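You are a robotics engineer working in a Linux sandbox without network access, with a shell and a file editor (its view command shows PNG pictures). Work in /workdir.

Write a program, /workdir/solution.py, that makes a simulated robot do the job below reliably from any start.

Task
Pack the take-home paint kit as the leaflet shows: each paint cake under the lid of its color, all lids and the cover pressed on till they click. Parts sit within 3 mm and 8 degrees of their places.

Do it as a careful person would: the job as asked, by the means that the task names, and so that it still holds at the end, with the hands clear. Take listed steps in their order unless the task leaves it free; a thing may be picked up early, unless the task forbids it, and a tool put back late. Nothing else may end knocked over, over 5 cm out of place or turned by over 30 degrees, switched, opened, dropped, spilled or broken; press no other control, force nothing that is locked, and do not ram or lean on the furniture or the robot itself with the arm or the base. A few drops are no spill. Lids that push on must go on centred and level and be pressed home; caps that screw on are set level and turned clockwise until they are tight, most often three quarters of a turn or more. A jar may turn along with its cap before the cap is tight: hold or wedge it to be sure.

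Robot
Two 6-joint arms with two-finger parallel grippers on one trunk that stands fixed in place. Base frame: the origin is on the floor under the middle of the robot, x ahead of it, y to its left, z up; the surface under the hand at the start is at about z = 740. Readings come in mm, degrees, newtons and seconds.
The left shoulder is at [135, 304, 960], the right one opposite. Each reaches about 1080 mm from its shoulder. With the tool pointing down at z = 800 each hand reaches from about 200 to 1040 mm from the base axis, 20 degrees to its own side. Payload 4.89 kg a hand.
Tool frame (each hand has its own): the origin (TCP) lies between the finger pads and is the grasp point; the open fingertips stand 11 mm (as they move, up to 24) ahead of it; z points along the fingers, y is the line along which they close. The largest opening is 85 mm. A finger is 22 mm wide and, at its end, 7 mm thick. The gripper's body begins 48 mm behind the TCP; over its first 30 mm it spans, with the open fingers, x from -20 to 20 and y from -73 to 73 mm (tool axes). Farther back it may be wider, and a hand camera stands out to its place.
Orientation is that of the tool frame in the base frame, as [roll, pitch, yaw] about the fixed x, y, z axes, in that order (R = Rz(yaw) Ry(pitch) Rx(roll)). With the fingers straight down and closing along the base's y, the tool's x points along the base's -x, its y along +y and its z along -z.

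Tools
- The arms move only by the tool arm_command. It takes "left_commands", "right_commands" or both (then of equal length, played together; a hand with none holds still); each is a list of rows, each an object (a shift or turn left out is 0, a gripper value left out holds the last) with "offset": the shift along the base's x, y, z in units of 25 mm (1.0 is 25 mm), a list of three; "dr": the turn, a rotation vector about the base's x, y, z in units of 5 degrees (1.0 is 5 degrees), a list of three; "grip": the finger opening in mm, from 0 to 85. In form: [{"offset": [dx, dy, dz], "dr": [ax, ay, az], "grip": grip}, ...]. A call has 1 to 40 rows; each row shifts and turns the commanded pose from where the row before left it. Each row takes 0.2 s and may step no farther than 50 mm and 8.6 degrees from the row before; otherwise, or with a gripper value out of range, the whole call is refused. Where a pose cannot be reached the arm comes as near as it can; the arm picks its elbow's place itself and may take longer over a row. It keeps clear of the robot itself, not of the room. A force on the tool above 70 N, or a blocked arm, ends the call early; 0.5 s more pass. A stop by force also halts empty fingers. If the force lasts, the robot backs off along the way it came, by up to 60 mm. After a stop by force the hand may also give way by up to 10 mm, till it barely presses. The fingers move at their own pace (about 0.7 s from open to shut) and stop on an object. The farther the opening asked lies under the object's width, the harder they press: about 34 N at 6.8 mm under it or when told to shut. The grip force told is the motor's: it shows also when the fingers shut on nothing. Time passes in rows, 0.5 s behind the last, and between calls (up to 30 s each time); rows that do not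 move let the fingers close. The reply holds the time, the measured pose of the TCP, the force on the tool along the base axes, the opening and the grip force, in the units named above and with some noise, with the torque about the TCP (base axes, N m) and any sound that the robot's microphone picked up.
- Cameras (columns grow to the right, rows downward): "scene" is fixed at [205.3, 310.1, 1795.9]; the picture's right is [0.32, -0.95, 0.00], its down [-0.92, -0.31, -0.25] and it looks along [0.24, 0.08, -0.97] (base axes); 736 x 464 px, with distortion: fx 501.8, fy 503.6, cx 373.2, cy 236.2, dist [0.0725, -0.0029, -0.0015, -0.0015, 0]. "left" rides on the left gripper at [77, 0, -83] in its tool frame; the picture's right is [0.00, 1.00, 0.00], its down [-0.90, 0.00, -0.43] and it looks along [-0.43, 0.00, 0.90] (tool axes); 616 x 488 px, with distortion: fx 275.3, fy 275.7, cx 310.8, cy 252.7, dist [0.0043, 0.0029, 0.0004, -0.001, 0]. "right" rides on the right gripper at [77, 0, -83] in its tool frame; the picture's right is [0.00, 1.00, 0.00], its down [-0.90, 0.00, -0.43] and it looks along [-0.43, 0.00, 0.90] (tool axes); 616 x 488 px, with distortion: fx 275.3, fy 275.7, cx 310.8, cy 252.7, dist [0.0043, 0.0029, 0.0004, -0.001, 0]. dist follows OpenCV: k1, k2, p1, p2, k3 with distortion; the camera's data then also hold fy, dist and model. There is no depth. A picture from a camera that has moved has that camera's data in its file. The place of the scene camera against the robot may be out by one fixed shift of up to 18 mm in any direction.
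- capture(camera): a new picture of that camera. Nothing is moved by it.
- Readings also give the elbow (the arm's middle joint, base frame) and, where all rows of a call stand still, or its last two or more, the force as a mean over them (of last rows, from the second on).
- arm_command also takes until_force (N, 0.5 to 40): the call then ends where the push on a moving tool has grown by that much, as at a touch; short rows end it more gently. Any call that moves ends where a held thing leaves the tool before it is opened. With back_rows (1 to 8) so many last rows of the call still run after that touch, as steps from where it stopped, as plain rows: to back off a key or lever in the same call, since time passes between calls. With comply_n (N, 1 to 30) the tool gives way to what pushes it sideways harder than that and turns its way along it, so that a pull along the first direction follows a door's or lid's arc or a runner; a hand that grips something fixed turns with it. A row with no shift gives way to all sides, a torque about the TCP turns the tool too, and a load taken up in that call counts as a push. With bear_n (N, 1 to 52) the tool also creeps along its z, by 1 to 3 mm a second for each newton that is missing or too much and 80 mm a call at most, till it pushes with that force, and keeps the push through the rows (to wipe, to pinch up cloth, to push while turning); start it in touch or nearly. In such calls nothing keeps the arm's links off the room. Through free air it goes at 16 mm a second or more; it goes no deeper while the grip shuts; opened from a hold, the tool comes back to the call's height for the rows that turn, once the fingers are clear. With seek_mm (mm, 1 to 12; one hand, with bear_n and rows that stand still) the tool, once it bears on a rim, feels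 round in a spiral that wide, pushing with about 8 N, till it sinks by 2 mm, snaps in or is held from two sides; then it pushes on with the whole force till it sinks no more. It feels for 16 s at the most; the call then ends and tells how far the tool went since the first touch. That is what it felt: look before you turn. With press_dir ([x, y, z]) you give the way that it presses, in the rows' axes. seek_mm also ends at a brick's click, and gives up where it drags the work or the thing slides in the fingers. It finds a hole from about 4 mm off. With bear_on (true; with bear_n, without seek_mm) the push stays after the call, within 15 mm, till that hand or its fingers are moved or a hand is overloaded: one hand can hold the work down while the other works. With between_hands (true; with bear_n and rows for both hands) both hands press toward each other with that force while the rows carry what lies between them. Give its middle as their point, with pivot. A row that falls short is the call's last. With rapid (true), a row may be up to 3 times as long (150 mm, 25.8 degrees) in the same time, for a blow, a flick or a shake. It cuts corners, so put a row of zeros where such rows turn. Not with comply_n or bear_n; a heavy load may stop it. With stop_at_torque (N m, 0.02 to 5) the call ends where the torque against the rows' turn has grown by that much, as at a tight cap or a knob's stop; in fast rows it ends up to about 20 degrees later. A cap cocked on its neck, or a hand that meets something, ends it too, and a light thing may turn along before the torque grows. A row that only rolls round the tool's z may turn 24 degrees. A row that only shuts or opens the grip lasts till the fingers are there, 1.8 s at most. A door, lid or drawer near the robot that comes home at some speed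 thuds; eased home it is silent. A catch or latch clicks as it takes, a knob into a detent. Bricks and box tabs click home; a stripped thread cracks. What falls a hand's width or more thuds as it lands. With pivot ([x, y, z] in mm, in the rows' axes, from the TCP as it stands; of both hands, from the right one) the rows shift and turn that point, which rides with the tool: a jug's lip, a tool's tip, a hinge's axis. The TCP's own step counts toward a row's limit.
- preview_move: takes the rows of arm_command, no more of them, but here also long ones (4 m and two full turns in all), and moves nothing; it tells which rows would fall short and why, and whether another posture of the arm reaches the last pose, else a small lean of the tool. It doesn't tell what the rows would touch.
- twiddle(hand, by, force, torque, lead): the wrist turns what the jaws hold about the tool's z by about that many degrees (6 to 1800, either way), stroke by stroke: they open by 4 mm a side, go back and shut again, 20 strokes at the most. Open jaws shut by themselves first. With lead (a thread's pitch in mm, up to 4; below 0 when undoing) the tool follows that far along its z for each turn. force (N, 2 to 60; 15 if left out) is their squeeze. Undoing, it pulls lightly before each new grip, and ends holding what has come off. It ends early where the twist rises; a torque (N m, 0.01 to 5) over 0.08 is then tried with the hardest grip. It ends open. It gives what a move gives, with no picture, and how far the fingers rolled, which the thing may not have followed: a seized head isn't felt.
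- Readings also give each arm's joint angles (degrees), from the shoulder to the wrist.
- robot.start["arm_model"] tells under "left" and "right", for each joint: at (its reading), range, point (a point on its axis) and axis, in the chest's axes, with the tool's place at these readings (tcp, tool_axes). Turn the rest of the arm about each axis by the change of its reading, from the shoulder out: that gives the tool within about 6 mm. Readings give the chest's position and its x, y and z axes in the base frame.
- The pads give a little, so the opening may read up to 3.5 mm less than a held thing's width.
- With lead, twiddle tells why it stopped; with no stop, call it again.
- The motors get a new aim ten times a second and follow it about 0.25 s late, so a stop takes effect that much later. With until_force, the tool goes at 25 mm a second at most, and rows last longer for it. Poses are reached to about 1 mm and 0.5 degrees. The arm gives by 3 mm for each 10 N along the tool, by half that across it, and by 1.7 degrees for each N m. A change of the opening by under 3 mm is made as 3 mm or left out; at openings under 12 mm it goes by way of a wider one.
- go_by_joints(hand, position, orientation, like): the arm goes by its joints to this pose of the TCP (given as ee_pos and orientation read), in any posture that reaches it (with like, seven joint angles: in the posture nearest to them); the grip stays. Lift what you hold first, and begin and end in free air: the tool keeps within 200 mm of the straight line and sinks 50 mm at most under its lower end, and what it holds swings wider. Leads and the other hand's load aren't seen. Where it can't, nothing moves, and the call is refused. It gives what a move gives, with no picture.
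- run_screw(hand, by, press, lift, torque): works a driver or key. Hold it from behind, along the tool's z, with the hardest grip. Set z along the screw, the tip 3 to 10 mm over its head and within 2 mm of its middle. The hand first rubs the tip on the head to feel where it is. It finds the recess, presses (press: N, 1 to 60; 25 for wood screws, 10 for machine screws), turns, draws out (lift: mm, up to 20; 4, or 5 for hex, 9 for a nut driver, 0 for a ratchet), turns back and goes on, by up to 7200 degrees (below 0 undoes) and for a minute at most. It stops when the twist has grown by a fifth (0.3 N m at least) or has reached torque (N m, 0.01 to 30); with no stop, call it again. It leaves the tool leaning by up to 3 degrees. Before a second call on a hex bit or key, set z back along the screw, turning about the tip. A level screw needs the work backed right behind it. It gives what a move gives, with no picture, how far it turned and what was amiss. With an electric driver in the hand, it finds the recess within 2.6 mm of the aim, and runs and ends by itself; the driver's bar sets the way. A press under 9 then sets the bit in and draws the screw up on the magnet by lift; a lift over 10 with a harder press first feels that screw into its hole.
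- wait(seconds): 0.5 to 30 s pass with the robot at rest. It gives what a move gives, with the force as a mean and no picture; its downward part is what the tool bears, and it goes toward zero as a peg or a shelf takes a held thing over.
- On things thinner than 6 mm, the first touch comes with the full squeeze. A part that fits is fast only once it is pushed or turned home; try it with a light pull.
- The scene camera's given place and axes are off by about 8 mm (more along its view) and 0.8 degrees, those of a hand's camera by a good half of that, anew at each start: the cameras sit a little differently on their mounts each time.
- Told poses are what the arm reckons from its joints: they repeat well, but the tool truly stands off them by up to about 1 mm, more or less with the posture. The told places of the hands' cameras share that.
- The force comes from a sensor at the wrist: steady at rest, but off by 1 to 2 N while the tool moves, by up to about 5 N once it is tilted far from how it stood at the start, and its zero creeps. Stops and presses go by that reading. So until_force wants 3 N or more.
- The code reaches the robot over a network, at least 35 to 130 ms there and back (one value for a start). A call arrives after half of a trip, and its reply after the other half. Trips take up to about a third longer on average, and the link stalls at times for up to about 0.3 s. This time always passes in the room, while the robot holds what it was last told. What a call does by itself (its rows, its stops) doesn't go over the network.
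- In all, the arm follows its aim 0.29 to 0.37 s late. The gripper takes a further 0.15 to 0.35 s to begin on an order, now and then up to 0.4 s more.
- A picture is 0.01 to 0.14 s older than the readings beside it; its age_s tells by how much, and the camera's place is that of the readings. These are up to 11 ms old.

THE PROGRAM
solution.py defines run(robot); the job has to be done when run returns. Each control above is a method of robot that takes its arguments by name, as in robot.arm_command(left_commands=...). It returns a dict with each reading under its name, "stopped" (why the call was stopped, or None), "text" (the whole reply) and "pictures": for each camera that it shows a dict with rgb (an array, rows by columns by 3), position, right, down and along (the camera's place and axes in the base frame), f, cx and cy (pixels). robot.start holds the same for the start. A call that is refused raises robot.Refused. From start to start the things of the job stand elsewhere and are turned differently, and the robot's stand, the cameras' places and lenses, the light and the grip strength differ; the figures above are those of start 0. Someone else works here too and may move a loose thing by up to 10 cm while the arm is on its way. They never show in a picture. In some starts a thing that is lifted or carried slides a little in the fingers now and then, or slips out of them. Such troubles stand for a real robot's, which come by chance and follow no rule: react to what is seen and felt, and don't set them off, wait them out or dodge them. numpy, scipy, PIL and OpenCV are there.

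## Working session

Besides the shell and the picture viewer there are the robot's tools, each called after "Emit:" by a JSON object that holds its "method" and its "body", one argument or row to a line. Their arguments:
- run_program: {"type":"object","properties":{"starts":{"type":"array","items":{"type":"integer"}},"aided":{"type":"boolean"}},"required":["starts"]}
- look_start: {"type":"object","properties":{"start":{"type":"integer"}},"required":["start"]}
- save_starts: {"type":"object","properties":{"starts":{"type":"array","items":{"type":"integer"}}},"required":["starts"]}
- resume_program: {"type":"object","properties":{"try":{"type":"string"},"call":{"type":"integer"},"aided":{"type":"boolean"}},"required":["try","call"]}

Start 0 reads:
t: 0.0
left_ee_pos: [375.1, 464.3, 1007.9]
left_orientation: [179.9, 0.2, -179.9]
left_wrist_force: [0.0, 0.0, 0.0]
left_ft_torque: [0.0, 0.0, 0.0]
left_opening: 85.3
left_gripper_force: 0.0
left_joint angles: [-32.9, -27.2, 0.0, 130.2, 103.2, 90.0, -32.9]
left_elbow: [-99.0, 308.9, 1337.9]
right_ee_pos: [560.6, 0.5, 1013.0]
right_orientation: [180.0, 0.0, -180.0]
right_wrist_force: [0.0, 0.0, 0.0]
right_ft_torque: [0.0, 0.0, 0.0]
right_opening: 85.3
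right_gripper_force: 0.0
right_joint angles: [28.2, 22.2, 0.0, 82.3, 104.5, 90.0, 28.2]
right_elbow: [198.0, -338.0, 1353.2]
chest position: [0.1, -0.0, 960.0]
chest axes: [[1.0, 0.0, 0.0], [0.0, 1.0, 0.0], [0.0, 0.0, 1.0]]
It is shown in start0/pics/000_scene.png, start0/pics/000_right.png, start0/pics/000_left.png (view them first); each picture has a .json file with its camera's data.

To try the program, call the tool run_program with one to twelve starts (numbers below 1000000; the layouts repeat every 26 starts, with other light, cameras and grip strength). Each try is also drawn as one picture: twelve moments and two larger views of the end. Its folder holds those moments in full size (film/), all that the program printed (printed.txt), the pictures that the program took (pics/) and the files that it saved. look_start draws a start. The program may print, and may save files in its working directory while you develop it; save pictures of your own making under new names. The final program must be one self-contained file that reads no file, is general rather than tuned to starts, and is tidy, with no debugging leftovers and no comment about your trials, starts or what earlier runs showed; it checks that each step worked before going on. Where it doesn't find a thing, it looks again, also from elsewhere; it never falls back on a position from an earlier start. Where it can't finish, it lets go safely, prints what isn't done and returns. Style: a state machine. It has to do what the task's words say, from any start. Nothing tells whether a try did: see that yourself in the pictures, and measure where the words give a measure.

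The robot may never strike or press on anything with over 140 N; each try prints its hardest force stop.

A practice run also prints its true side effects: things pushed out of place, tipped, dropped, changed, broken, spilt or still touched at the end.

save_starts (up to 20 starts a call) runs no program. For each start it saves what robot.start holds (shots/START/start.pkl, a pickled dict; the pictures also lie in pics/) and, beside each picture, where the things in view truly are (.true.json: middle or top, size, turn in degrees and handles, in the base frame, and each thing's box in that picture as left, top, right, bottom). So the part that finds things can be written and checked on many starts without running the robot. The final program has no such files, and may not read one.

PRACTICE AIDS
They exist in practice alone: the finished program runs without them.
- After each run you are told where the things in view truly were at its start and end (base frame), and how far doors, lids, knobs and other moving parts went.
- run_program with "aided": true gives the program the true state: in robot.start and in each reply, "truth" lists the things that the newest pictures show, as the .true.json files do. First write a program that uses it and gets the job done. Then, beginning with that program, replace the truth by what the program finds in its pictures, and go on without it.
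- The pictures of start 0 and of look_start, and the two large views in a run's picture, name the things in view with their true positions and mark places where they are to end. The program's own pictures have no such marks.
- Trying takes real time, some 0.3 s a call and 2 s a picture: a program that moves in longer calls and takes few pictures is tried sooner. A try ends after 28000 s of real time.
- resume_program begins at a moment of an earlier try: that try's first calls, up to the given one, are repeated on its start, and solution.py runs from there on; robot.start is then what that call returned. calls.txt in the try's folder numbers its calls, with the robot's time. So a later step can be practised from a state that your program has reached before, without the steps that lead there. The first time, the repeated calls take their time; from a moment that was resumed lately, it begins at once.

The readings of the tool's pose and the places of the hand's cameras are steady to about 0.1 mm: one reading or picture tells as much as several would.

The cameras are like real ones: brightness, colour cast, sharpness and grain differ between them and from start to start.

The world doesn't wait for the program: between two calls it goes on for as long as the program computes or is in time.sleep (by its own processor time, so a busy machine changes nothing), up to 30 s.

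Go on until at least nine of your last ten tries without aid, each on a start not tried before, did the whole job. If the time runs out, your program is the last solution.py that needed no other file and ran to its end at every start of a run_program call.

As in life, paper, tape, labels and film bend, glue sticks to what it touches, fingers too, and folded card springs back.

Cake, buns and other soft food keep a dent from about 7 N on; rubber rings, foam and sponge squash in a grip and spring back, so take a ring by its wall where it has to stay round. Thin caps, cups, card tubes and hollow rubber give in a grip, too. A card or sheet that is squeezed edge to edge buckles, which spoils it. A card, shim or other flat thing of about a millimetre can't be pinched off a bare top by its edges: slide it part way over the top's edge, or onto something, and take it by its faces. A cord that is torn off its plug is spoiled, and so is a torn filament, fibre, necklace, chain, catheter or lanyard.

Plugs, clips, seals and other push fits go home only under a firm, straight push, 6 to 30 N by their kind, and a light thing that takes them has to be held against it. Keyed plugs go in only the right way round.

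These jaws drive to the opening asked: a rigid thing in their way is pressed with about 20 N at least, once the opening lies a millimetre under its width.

```bash
cd /workdir; ls -laR . | head -50; cat start0/pics/*.json; nproc; free -g; python3 -V
```

```text
.:
total 16
drwxr-xr-x  4 agent agent 4096 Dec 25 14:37 .
drwxr-xr-x 22 root  root  4096 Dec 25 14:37 ..
drwxr-xr-x  2 agent agent 4096 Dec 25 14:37 pics
drwxr-xr-x  3 agent agent 4096 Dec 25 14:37 start0

./pics:
total 8
drwxr-xr-x 2 agent agent 4096 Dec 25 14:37 .
drwxr-xr-x 4 agent agent 4096 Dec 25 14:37 ..

./start0:
total 12
drwxr-xr-x 3 agent agent 4096 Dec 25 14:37 .
drwxr-xr-x 4 agent agent 4096 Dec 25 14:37 ..
drwxr-xr-x 2 agent agent 4096 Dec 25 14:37 pics

./start0/pics:
total 1332
drwxr-xr-x 2 agent agent   4096 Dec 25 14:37 .
drwxr-xr-x 3 agent agent   4096 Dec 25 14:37 ..
-rw-r--r-- 1 agent agent    270 Jan  1  1970 000_left.json
-rw-r--r-- 1 agent agent 387644 Jan  1  1970 000_left.png
-rw-r--r-- 1 agent agent    267 Jan  1  1970 000_right.json
-rw-r--r-- 1 agent agent 396816 Jan  1  1970 000_right.png
-rw-r--r-- 1 agent agent    276 Jan  1  1970 000_scene.json
-rw-r--r-- 1 agent agent 555189 Jan  1  1970 000_scene.png
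{"position": [298.9, 464.3, 1089.8], "right": [0.0011, 1.0, 0.0014], "down": [0.9015, -0.0017, 0.4327], "along": [0.4327, 0.0008, -0.9015], "f": 275.3, "cx": 310.8, "cy": 252.7, "fy": 275.7, "dist": [0.0043, 0.0029, 0.0004, -0.001, 0], "model": "radial", "age_s": 0.046}{"position": [484.0, 1.1, 1097.0], "right": [0.0025, 1.0, -0.0], "down": [0.9027, -0.0024, 0.4302], "along": [0.4302, -0.0011, -0.9027], "f": 275.3, "cx": 310.8, "cy": 252.7, "fy": 275.7, "dist": [0.0043, 0.0029, 0.0004, -0.001, 0], "model": "radial", "age_s": 0.044}{"position": [205.3, 310.1, 1795.9], "right": [0.3169, -0.9484, 0.0], "down": [-0.9178, -0.3067, -0.2523], "along": [0.2392, 0.0799, -0.9677], "f": 501.8, "cx": 373.2, "cy": 236.2, "fy": 503.6, "dist": [0.0725, -0.0029, -0.0015, -0.0015, 0], "model": "radial", "age_s": 0.085}2
               total        used        free      shared  buff/cache   available
Mem:               3           0           3           0           0           3
Swap:              0           0           0
Python 3.13.15
```

View /workdir/start0/pics/000_scene.png

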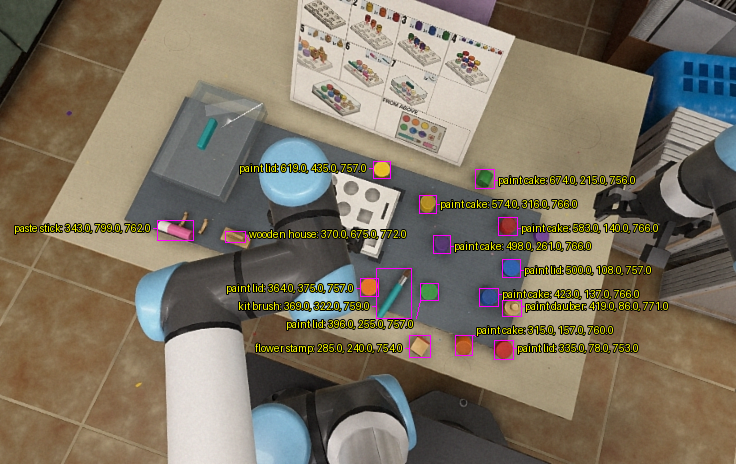

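View /workdir/start0/pics/000_right.png

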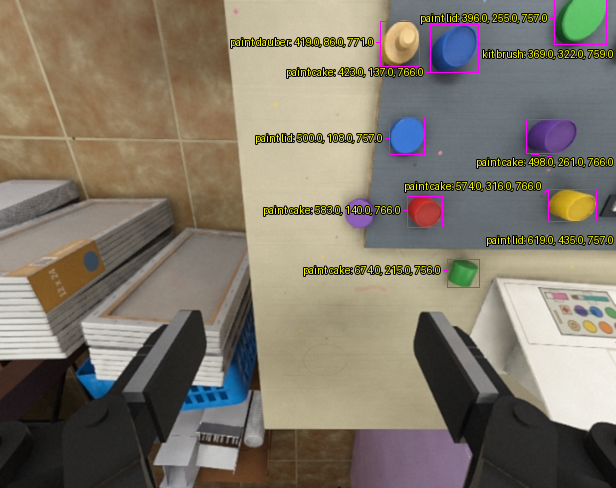

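View /workdir/start0/pics/000_left.png

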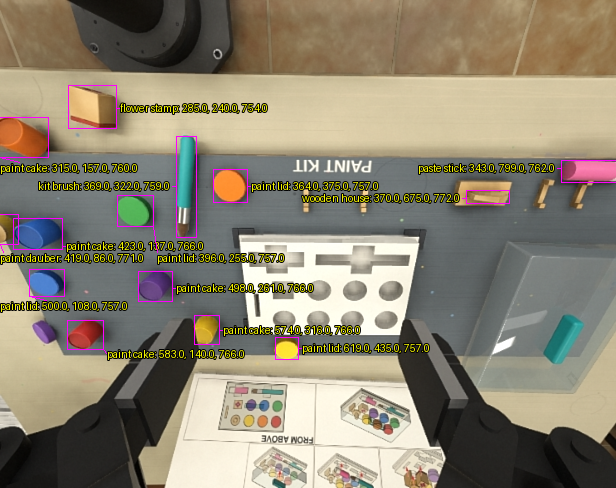

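Emit:
{"method": "save_starts", "body": {
  "starts": [0,1,2,3,4,5,6,7,8,9,10,11,12]
}}

```text
shots/0: start.pkl, pics/000_scene.true.json, pics/000_right.true.json, pics/000_left.true.json
shots/1: start.pkl, pics/000_scene.true.json, pics/000_right.true.json, pics/000_left.true.json
shots/2: start.pkl, pics/000_scene.true.json, pics/000_right.true.json, pics/000_left.true.json
shots/3: start.pkl, pics/000_scene.true.json, pics/000_right.true.json, pics/000_left.true.json
shots/4: start.pkl, pics/000_scene.true.json, pics/000_right.true.json, pics/000_left.true.json
shots/5: start.pkl, pics/000_scene.true.json, pics/000_right.true.json, pics/000_left.true.json
shots/6: start.pkl, pics/000_scene.true.json, pics/000_right.true.json, pics/000_left.true.json
shots/7: start.pkl, pics/000_scene.true.json, pics/000_right.true.json, pics/000_left.true.json
shots/8: start.pkl, pics/000_scene.true.json, pics/000_right.true.json, pics/000_left.true.json
shots/9: start.pkl, pics/000_scene.true.json, pics/000_right.true.json, pics/000_left.true.json
shots/10: start.pkl, pics/000_scene.true.json, pics/000_right.true.json, pics/000_left.true.json
shots/11: start.pkl, pics/000_scene.true.json, pics/000_right.true.json, pics/000_left.true.json
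shots/12: start.pkl, pics/000_scene.true.json, pics/000_right.true.json, pics/000_left.true.json
```

Emit:
{"method": "look_start", "body": {
  "start": 1
}}

```text
t: 0.0
left_ee_pos: [465.7, 565.0, 991.7]
left_orientation: [-180.0, 0.0, -180.0]
left_wrist_force: [0.0, 0.0, 0.0]
left_ft_torque: [0.0, 0.0, 0.0]
left_opening: 85.1
left_gripper_force: 0.1
left_joint angles: [-37.8, -7.3, 0.0, 119.4, 112.2, 90.0, -37.9]
left_elbow: [21.8, 381.9, 1382.1]
right_ee_pos: [382.2, 68.3, 1091.0]
right_orientation: [-180.0, 0.0, -180.0]
right_wrist_force: [0.0, 0.0, 0.0]
right_ft_torque: [0.0, 0.0, 0.0]
right_opening: 85.1
right_gripper_force: 0.0
right_joint angles: [43.3, 10.8, 0.0, 85.7, 96.5, 90.0, 43.4]
right_elbow: [113.1, -360.2, 1376.9]
chest position: [0.1, -0.0, 959.9]
chest axes: [[1.0, -0.0002, 0.0], [0.0002, 1.0, 0.0], [0.0, 0.0, 1.0]]
pictures: runs/002_start1/pics/000_scene.png, runs/002_start1/pics/000_right.png, runs/002_start1/pics/000_left.png
```

Emit:
{"method": "save_starts", "body": {
  "starts": [13,14,15,16,17,18,19,20,21,22,23,24,25]
}}

```text
shots/13: start.pkl, pics/000_scene.true.json, pics/000_right.true.json, pics/000_left.true.json
shots/14: start.pkl, pics/000_scene.true.json, pics/000_right.true.json, pics/000_left.true.json
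shots/15: start.pkl, pics/000_scene.true.json, pics/000_right.true.json, pics/000_left.true.json
shots/16: start.pkl, pics/000_scene.true.json, pics/000_right.true.json, pics/000_left.true.json
shots/17: start.pkl, pics/000_scene.true.json, pics/000_right.true.json, pics/000_left.true.json
shots/18: start.pkl, pics/000_scene.true.json, pics/000_right.true.json, pics/000_left.true.json
shots/19: start.pkl, pics/000_scene.true.json, pics/000_right.true.json, pics/000_left.true.json
shots/20: start.pkl, pics/000_scene.true.json, pics/000_right.true.json, pics/000_left.true.json
shots/21: start.pkl, pics/000_scene.true.json, pics/000_right.true.json, pics/000_left.true.json
shots/22: start.pkl, pics/000_scene.true.json, pics/000_right.true.json, pics/000_left.true.json
shots/23: start.pkl, pics/000_scene.true.json, pics/000_right.true.json, pics/000_left.true.json
shots/24: start.pkl, pics/000_scene.true.json, pics/000_right.true.json, pics/000_left.true.json
shots/25: start.pkl, pics/000_scene.true.json, pics/000_right.true.json, pics/000_left.true.json
```

```bash
cd /workdir; ls -R shots/0; cat shots/0/pics/*.true.json | head -c 9000; python3 -c "
import pickle
d=pickle.load(open('shots/0/start.pkl','rb'))
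for k,v in d.items():
    if k=='pictures':
        for c,p in v.items(): print(c,{a:(b if a!='rgb' else b.shape) for a,b in p.items()})
    else: print(k,repr(v)[:2500])
"
```

```text
shots/0:
pics
start.pkl

shots/0/pics:
000_left.json
000_left.png
000_left.true.json
000_right.json
000_right.png
000_right.true.json
000_scene.json
000_scene.png
000_scene.true.json
{"time_s": 0.0, "things": [{"name": "paint cake", "centre": [583.0, 140.0, 766.0], "size": [32.0, 32.0, 28.0], "yaw": -45.0, "tilt": 0, "foot_top_z": [752.0, 780.0], "box": [67, 320, 103, 349]}, {"name": "paint cake", "centre": [315.0, 157.0, 760.0], "size": [32.0, 32.0, 28.0], "yaw": 87.0, "tilt": 30, "foot_top_z": [739.0, 780.0], "box": [-9, 117, 48, 157]}, {"name": "paint cake", "centre": [574.0, 316.0, 766.0], "size": [32.0, 32.0, 28.0], "yaw": -107.0, "tilt": 0, "foot_top_z": [752.0, 780.0], "box": [194, 315, 219, 344]}, {"name": "paint cake", "centre": [674.0, 215.0, 756.0], "size": [32.0, 32.0, 28.0], "yaw": 83.0, "tilt": 90, "foot_top_z": [733.0, 778.0]}, {"name": "paint cake", "centre": [423.0, 137.0, 766.0], "size": [32.0, 32.0, 28.0], "yaw": -4.0, "tilt": 0, "foot_top_z": [752.0, 780.0], "box": [13, 218, 62, 249]}, {"name": "paint cake", "centre": [498.0, 261.0, 766.0], "size": [32.0, 32.0, 28.0], "yaw": -9.0, "tilt": 0, "foot_top_z": [752.0, 780.0], "box": [138, 271, 172, 301]}, {"name": "paint dauber", "centre": [419.0, 86.0, 771.0], "size": [32.0, 32.0, 39.0], "yaw": -19.0, "tilt": 0, "foot_top_z": [752.0, 791.0], "box": [-12, 214, 18, 244]}, {"name": "flower stamp", "centre": [285.0, 240.0, 754.0], "size": [28.0, 28.0, 32.0], "yaw": 161.0, "tilt": 90, "foot_top_z": [740.0, 768.0], "box": [68, 85, 116, 128]}, {"name": "wooden house", "centre": [370.0, 675.0, 772.0], "size": [38.0, 6.0, 40.0], "yaw":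 -90.0, "tilt": 0, "foot_top_z": [752.0, 792.0], "box": [466, 190, 509, 203]}, {"name": "kit brush", "centre": [369.0, 322.0, 759.0], "size": [120.0, 15.0, 15.0], "yaw": -14.0, "tilt": 0, "foot_top_z": [752.0, 767.0], "box": [176, 136, 196, 237]}, {"name": "paste stick", "centre": [343.0, 799.0, 762.0], "size": [70.0, 21.0, 21.0], "yaw": 89.0, "tilt": 0, "foot_top_z": [752.0, 773.0], "box": [561, 160, 631, 182]}, {"name": "paint lid", "centre": [335.0, 78.0, 753.0], "size": [37.0, 37.0, 10.0], "yaw": -114.0, "tilt": 28, "foot_top_z": [738.0, 768.0]}, {"name": "paint lid", "centre": [364.0, 375.0, 757.0], "size": [37.0, 37.0, 10.0], "yaw": 1.0, "tilt": 0, "foot_top_z": [752.0, 762.0], "box": [213, 169, 247, 202]}, {"name": "paint lid", "centre": [619.0, 435.0, 757.0], "size": [37.0, 37.0, 10.0], "yaw": -86.0, "tilt": 0, "foot_top_z": [752.0, 762.0], "box": [275, 337, 298, 359]}, {"name": "paint lid", "centre": [396.0, 255.0, 757.0], "size": [37.0, 37.0, 10.0], "yaw": -5.0, "tilt": 0, "foot_top_z": [752.0, 762.0], "box": [117, 195, 153, 226]}, {"name": "paint lid", "centre": [500.0, 108.0, 757.0], "size": [37.0, 37.0, 10.0], "yaw": -145.0, "tilt": 0, "foot_top_z": [752.0, 762.0], "box": [29, 269, 64, 296]}]}{"time_s": 0.0, "things": [{"name": "paint cake", "centre": [583.0, 140.0, 766.0], "size": [32.0, 32.0, 28.0], "yaw": -45.0, "tilt": 0, "foot_top_z": [752.0, 780.0], "box": [407, 196, 442, 227]}, {"name": "paint cake", "centre": [315.0, 157.0, 760.0], "size": [32.0, 32.0, 28.0], "yaw": 87.0, "tilt": 30, "foot_top_z": [739.0, 780.0]}, {"name": "paint cake", "centre": [574.0, 316.0, 766.0], "size": [32.0, 32.0, 28.0], "yaw": -107.0, "tilt": 0, "foot_top_z": [752.0, 780.0], "box": [548, 189, 596, 221]}, {"name": "paint cake", "centre": [674.0, 215.0, 756.0], "size": [32.0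, 32.0, 28.0], "yaw": 83.0, "tilt": 90, "foot_top_z": [733.0, 778.0], "box": [447, 259, 479, 287]}, {"name": "paint cake", "centre": [423.0, 137.0, 766.0], "size": [32.0, 32.0, 28.0], "yaw": -4.0, "tilt": 0, "foot_top_z": [752.0, 780.0], "box": [430, 24, 478, 72]}, {"name": "paint cake", "centre": [498.0, 261.0, 766.0], "size": [32.0, 32.0, 28.0], "yaw": -9.0, "tilt": 0, "foot_top_z": [752.0, 780.0], "box": [526, 119, 577, 153]}, {"name": "paint dauber", "centre": [419.0, 86.0, 771.0], "size": [32.0, 32.0, 39.0], "yaw": -19.0, "tilt": 0, "foot_top_z": [752.0, 791.0], "box": [380, 21, 419, 66]}, {"name": "flower stamp", "centre": [285.0, 240.0, 754.0], "size": [28.0, 28.0, 32.0], "yaw": 161.0, "tilt": 90, "foot_top_z": [740.0, 768.0]}, {"name": "wooden house", "centre": [370.0, 675.0, 772.0], "size": [38.0, 6.0, 40.0], "yaw": -90.0, "tilt": 0, "foot_top_z": [752.0, 792.0]}, {"name": "kit brush", "centre": [369.0, 322.0, 759.0], "size": [120.0, 15.0, 15.0], "yaw": -14.0, "tilt": 0, "foot_top_z": [752.0, 767.0], "box": [616, 23, 634, 59]}, {"name": "paste stick", "centre": [343.0, 799.0, 762.0], "size": [70.0, 21.0, 21.0], "yaw": 89.0, "tilt": 0, "foot_top_z": [752.0, 773.0]}, {"name": "paint lid", "centre": [335.0, 78.0, 753.0], "size": [37.0, 37.0, 10.0], "yaw": -114.0, "tilt": 28, "foot_top_z": [738.0, 768.0]}, {"name": "paint lid", "centre": [364.0, 375.0, 757.0], "size": [37.0, 37.0, 10.0], "yaw": 1.0, "tilt": 0, "foot_top_z": [752.0, 762.0]}, {"name": "paint lid", "centre": [619.0, 435.0, 757.0], "size": [37.0, 37.0, 10.0], "yaw": -86.0, "tilt": 0, "foot_top_z": [752.0, 762.0], "box": [622, 229, 631, 250]}, {"name": "paint lid", "centre": [396.0, 255.0, 757.0], "size": [37.0, 37.0, 10.0], "yaw": -5.0, "tilt": 0, "foot_top_z": [752.0, 762.0], "box": [554, -3, 606, 44]},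 {"name": "paint lid", "centre": [500.0, 108.0, 757.0], "size": [37.0, 37.0, 10.0], "yaw": -145.0, "tilt": 0, "foot_top_z": [752.0, 762.0], "box": [389, 117, 424, 154]}]}{"time_s": 0.0, "things": [{"name": "paint cake", "centre": [583.0, 140.0, 766.0], "size": [32.0, 32.0, 28.0], "yaw": -45.0, "tilt": 0, "foot_top_z": [752.0, 780.0], "box": [498, 217, 517, 235]}, {"name": "paint cake", "centre": [315.0, 157.0, 760.0], "size": [32.0, 32.0, 28.0], "yaw": 87.0, "tilt": 30, "foot_top_z": [739.0, 780.0], "box": [455, 335, 472, 355]}, {"name": "paint cake", "centre": [574.0, 316.0, 766.0], "size": [32.0, 32.0, 28.0], "yaw": -107.0, "tilt": 0, "foot_top_z": [752.0, 780.0], "box": [419, 195, 436, 213]}, {"name": "paint cake", "centre": [674.0, 215.0, 756.0], "size": [32.0, 32.0, 28.0], "yaw": 83.0, "tilt": 90, "foot_top_z": [733.0, 778.0], "box": [475, 169, 494, 188]}, {"name": "paint cake", "centre": [423.0, 137.0, 766.0], "size": [32.0, 32.0, 28.0], "yaw": -4.0, "tilt": 0, "foot_top_z": [752.0, 780.0], "box": [479, 288, 498, 306]}, {"name": "paint cake", "centre": [498.0, 261.0, 766.0], "size": [32.0, 32.0, 28.0], "yaw": -9.0, "tilt": 0, "foot_top_z": [752.0, 780.0], "box": [433, 235, 450, 253]}, {"name": "paint dauber", "centre": [419.0, 86.0, 771.0], "size": [32.0, 32.0, 39.0], "yaw": -19.0, "tilt": 0, "foot_top_z": [752.0, 791.0], "box": [502, 300, 521, 316]}, {"name": "flower stamp", "centre": [285.0, 240.0, 754.0], "size": [28.0, 28.0, 32.0], "yaw": 161.0, "tilt": 90, "foot_top_z": [740.0, 768.0], "box": [409, 335, 430, 357]}, {"name": "wooden house", "centre": [370.0, 675.0, 772.0], "size": [38.0, 6.0, 40.0], "yaw": -90.0, "tilt": 0, "foot_top_z": [752.0, 792.0], "box": [225, 231, 245, 242]}, {"name": "kit brush", "centre": [369.0, 322.0, 759.0], "size": [120.0, 15.0, 15.0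], "yaw": -14.0, "tilt": 0, "foot_top_z": [752.0, 767.0], "box": [376, 268, 411, 318]}, {"name": "paste stick", "centre": [343.0, 799.0, 762.0], "size": [70.0, 21.0, 21.0], "yaw": 89.0, "tilt": 0, "foot_top_z": [752.0, 773.0], "box": [157, 220, 193, 240]}, {"name": "paint lid", "centre": [335.0, 78.0, 753.0], "size": [37.0, 37.0, 10.0], "yaw": -114.0, "tilt": 28, "foot_top_z": [738.0, 768.0], "box": [494, 340, 513, 359]}, {"name": "paint lid", "centre": [364.0, 375.0, 757.0], "size": [37.0, 37.0, 10.0], "yaw": 1.0, "tilt": 0, "foot_top_z": [752.0, 762.0], "box": [360, 278, 378, 296]}, {"name": "paint lid", "centre": [619.0, 435.0, 757.0], "size": [37.0, 37.0, 10.0], "yaw": -86.0, "tilt": 0, "foot_top_z": [752.0, 762.0], "box": [373, 161, 390, 178]}, {"name": "paint lid", "centre": [396.0, 255.0, 757.0], "size": [37.0, 37.0, 10.0], "yaw": -5.0, "tilt": 0, "foot_top_z": [752.0, 762.0], "box": [420, 283, 438, 300]}, {"name": "paint lid", "centre": [500.0, 108.0, 757.0], "size": [37.0, 37.0, 10.0], "yaw": -145.0, "tilt": 0, "foot_top_z": [752.0, 762.0], "box": [502, 259, 520, 277]}]}stopped None
text 't: 0.0\nleft_ee_pos: [375.1, 464.3, 1007.9]\nleft_orientation: [179.9, 0.2, -179.9]\nleft_wrist_force: [0.0, 0.0, 0.0]\nleft_ft_torque: [0.0, 0.0, 0.0]\nleft_opening: 85.3\nleft_gripper_force: 0.0\nleft_joint angles: [-32.9, -27.2, 0.0, 130.2, 103.2, 90.0, -32.9]\nleft_elbow: [-99.0, 308.9, 1337.9]\nright_ee_pos: [560.6, 0.5, 1013.0]\nright_orientation: [180.0, 0.0, -180.0]\nright_wrist_force: [0.0, 0.0, 0.0]\nright_ft_torque: [0.0, 0.0, 0.0]\nright_opening: 85.3\nright_gripper_force: 0.0\nright_joint angles: [28.2, 22.2, 0.0, 82.3, 104.5, 90.0, 28.2]\nright_elbow: [198.0, -338.0, 1353.2]\nchest position: [0.1, -0.0, 960.0]\nchest axes: [[1.0, 0.0, 0.0], [0.0, 1.0, 0.0], [0.0,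 0.0, 1.0]]'
t 0.0
left_ee_pos [375.1, 464.3, 1007.9]
left_orientation [179.9, 0.2, -179.9]
left_wrist_force [0.0, 0.0, 0.0]
left_ft_torque [0.0, 0.0, 0.0]
left_opening 85.3
left_gripper_force 0.0
left_joint angles [-32.9, -27.2, 0.0, 130.2, 103.2, 90.0, -32.9]
left_elbow [-99.0, 308.9, 1337.9]
right_ee_pos [560.6, 0.5, 1013.0]
right_orientation [180.0, 0.0, -180.0]
right_wrist_force [0.0, 0.0, 0.0]
right_ft_torque [0.0, 0.0, 0.0]
right_opening 85.3
right_gripper_force 0.0
right_joint angles [28.2, 22.2, 0.0, 82.3, 104.5, 90.0, 28.2]
right_elbow [198.0, -338.0, 1353.2]
chest position [0.1, -0.0, 960.0]
chest axes [[1.0, 0.0, 0.0], [0.0, 1.0, 0.0], [0.0, 0.0, 1.0]]
scene {'position': array([ 205.3,  310.1, 1795.9]), 'right': array([ 0.3169, -0.9484,  0.    ]), 'down': array([-0.9178, -0.3067, -0.2523]), 'along': array([ 0.2392,  0.0799, -0.9677]), 'f': 501.8, 'cx': 373.2, 'cy': 236.2, 'fy': 503.6, 'dist': array([ 0.0725, -0.0029, -0.0015, -0.0015,  0.    ]), 'model': 'radial', 'age_s': 0.085, 'rgb': (464, 736, 3)}
right {'position': array([ 484. ,    1.1, 1097. ]), 'right': array([ 0.0025,  1.    , -0.    ]), 'down': array([ 0.9027, -0.0024,  0.4302]), 'along': array([ 0.4302, -0.0011, -0.9027]), 'f': 275.3, 'cx': 310.8, 'cy': 252.7, 'fy': 275.7, 'dist': array([ 0.0043,  0.0029,  0.0004, -0.001 ,  0.    ]), 'model': 'radial', 'age_s': 0.044, 'rgb': (488, 616, 3)}
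left {'position': array([ 298.9,  464.3, 1089.8]), 'right': array([0.0011, 1.    , 0.0014]), 'down': array([ 0.9015, -0.0017,  0.4327]), 'along': array([ 4.327e-01,  8.000e-04, -9.015e-01]), 'f': 275.3, 'cx': 310.8, 'cy': 252.7, 'fy': 275.7, 'dist': array([ 0.0043,  0.0029,  0.0004, -0.001 ,  0.    ]), 'model': 'radial', 'age_s': 0.046, 'rgb': (488, 616, 3)}
arm_model {'left': {'at': [-32.93, -27.18, 0.0, 130.2, 103.21, 89.99, -32.87], 'range': [[-170.0, 170.0], [-95.0, 112.0], [0.0, 0.0], [2.0, 164.0], [-66.0, 273.0], [-170.0, 170.0], [-175.0, 175.0]], 'point': [[60.0, 420.0, 0.0], [135.0, 304.2, 0.0], [135.0, 304.2, 0.0], [-99.1, 308.6, 378.1], [221.4, 516.2, 289.7], [290.5, 409.6, 289.7], [374.7, 464.1, 190.1]], 'axis': [[0.0, 0.0, -1.0], [-0.5436, 0.8394, 0.0], [0.0, 0.0, 0.0], [-0.5436, 0.8394, 0.0], [0.5436, -0.8394, 0.0], [0.8394, 0.5435, 0.0032], [-0.0028, -0.0016, 1.0]], 'slides': [False, False, False, False, False, False, False], 'tcp': [375.1, 464.3, 48.0], 'tool_axes': [[-1.0, -0.0011, -0.0028], [-0.0011, 1.0, 0.0016], [0.0028, 0.0016, -1.0]]}, 'right': {'at': [28.19, 22.2, 0.0, 82.34, 104.55, 90.01, 28.22], 'range': [[-170.0, 170.0], [-95.0, 112.0], [0.0, 0.0], [2.0, 164.0], [-66.0, 273.0], [-170.0, 170.0], [-175.0, 175.0]], 'point': [[60.0, -420.0, 0.0], [-5.2, -298.4, 0.0], [-5.2, -298.4, 0.0], [198.2, -338.0, 393.5], [532.7, -158.7, 295.1], [472.7, -46.8, 295.1], [560.8, 0.5, 195.1]], 'axis': [[0.0, 0.0, 1.0], [-0.4724, 0.8814, 0.0], [0.0, 0.0, 0.0], [-0.4724, 0.8814, 0.0], [0.4724, -0.8814, 0.0], [-0.8814, -0.4724, -0.0001], [0.0001, -0.0001, -1.0]], 'slides': [False, False, False, False, False, False, False], 'tcp': [560.8, 0.5, 53.0], 'tool_axes': [[-1.0, 0.0005, -0.0001], [0.0005, 1.0, -0.0001], [0.0001, -0.0001, -1.0]]}}
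```

View /workdir/runs/002_start1/pics/000_scene.png

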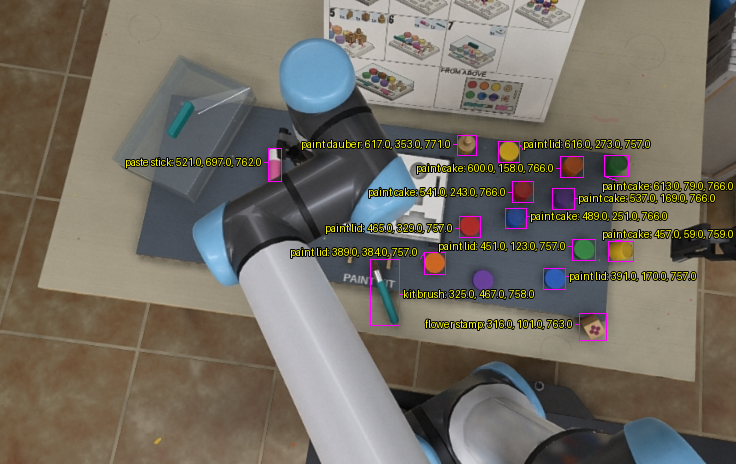

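```bash
cd /workdir; mkdir -p v; cat > sheet.py <<'E'
import sys,cv2,numpy as np
def sheet(files,out,cols=3,scale=1.0,labels=None):
    ims=[cv2.imread(f) if isinstance(f,str) else f for f in files]
    ims=[cv2.resize(i,None,fx=scale,fy=scale,interpolation=cv2.INTER_CUBIC if scale>1 else cv2.INTER_AREA) for i in ims]
    h=max(i.shape[0] for i in ims); w=max(i.shape[1] for i in ims)
    rows=(len(ims)+cols-1)//cols
    S=np.zeros((rows*h,cols*w,3),np.uint8)
    for k,i in enumerate(ims):
        if labels: cv2.putText(i,str(labels[k]),(5,20),0,0.6,(0,255,255),2)
        S[k//cols*h:k//cols*h+i.shape[0],k%cols*w:k%cols*w+i.shape[1]]=i
    cv2.imwrite(out,S)
E
python3 -c "
from sheet import *
for j,r in enumerate([range(0,9),range(9,18),range(18,26)]):
    sheet([f'shots/{i}/pics/000_scene.png' for i in r],f'v/sc{j}.png',3,0.9,list(r))
im=cv2.imread('shots/0/pics/000_scene.png')[0:180,280:530]
cv2.imwrite('v/leaf.png',cv2.resize(im,None,fx=5,fy=5,interpolation=cv2.INTER_CUBIC))
"
```

```text
(no output)
```

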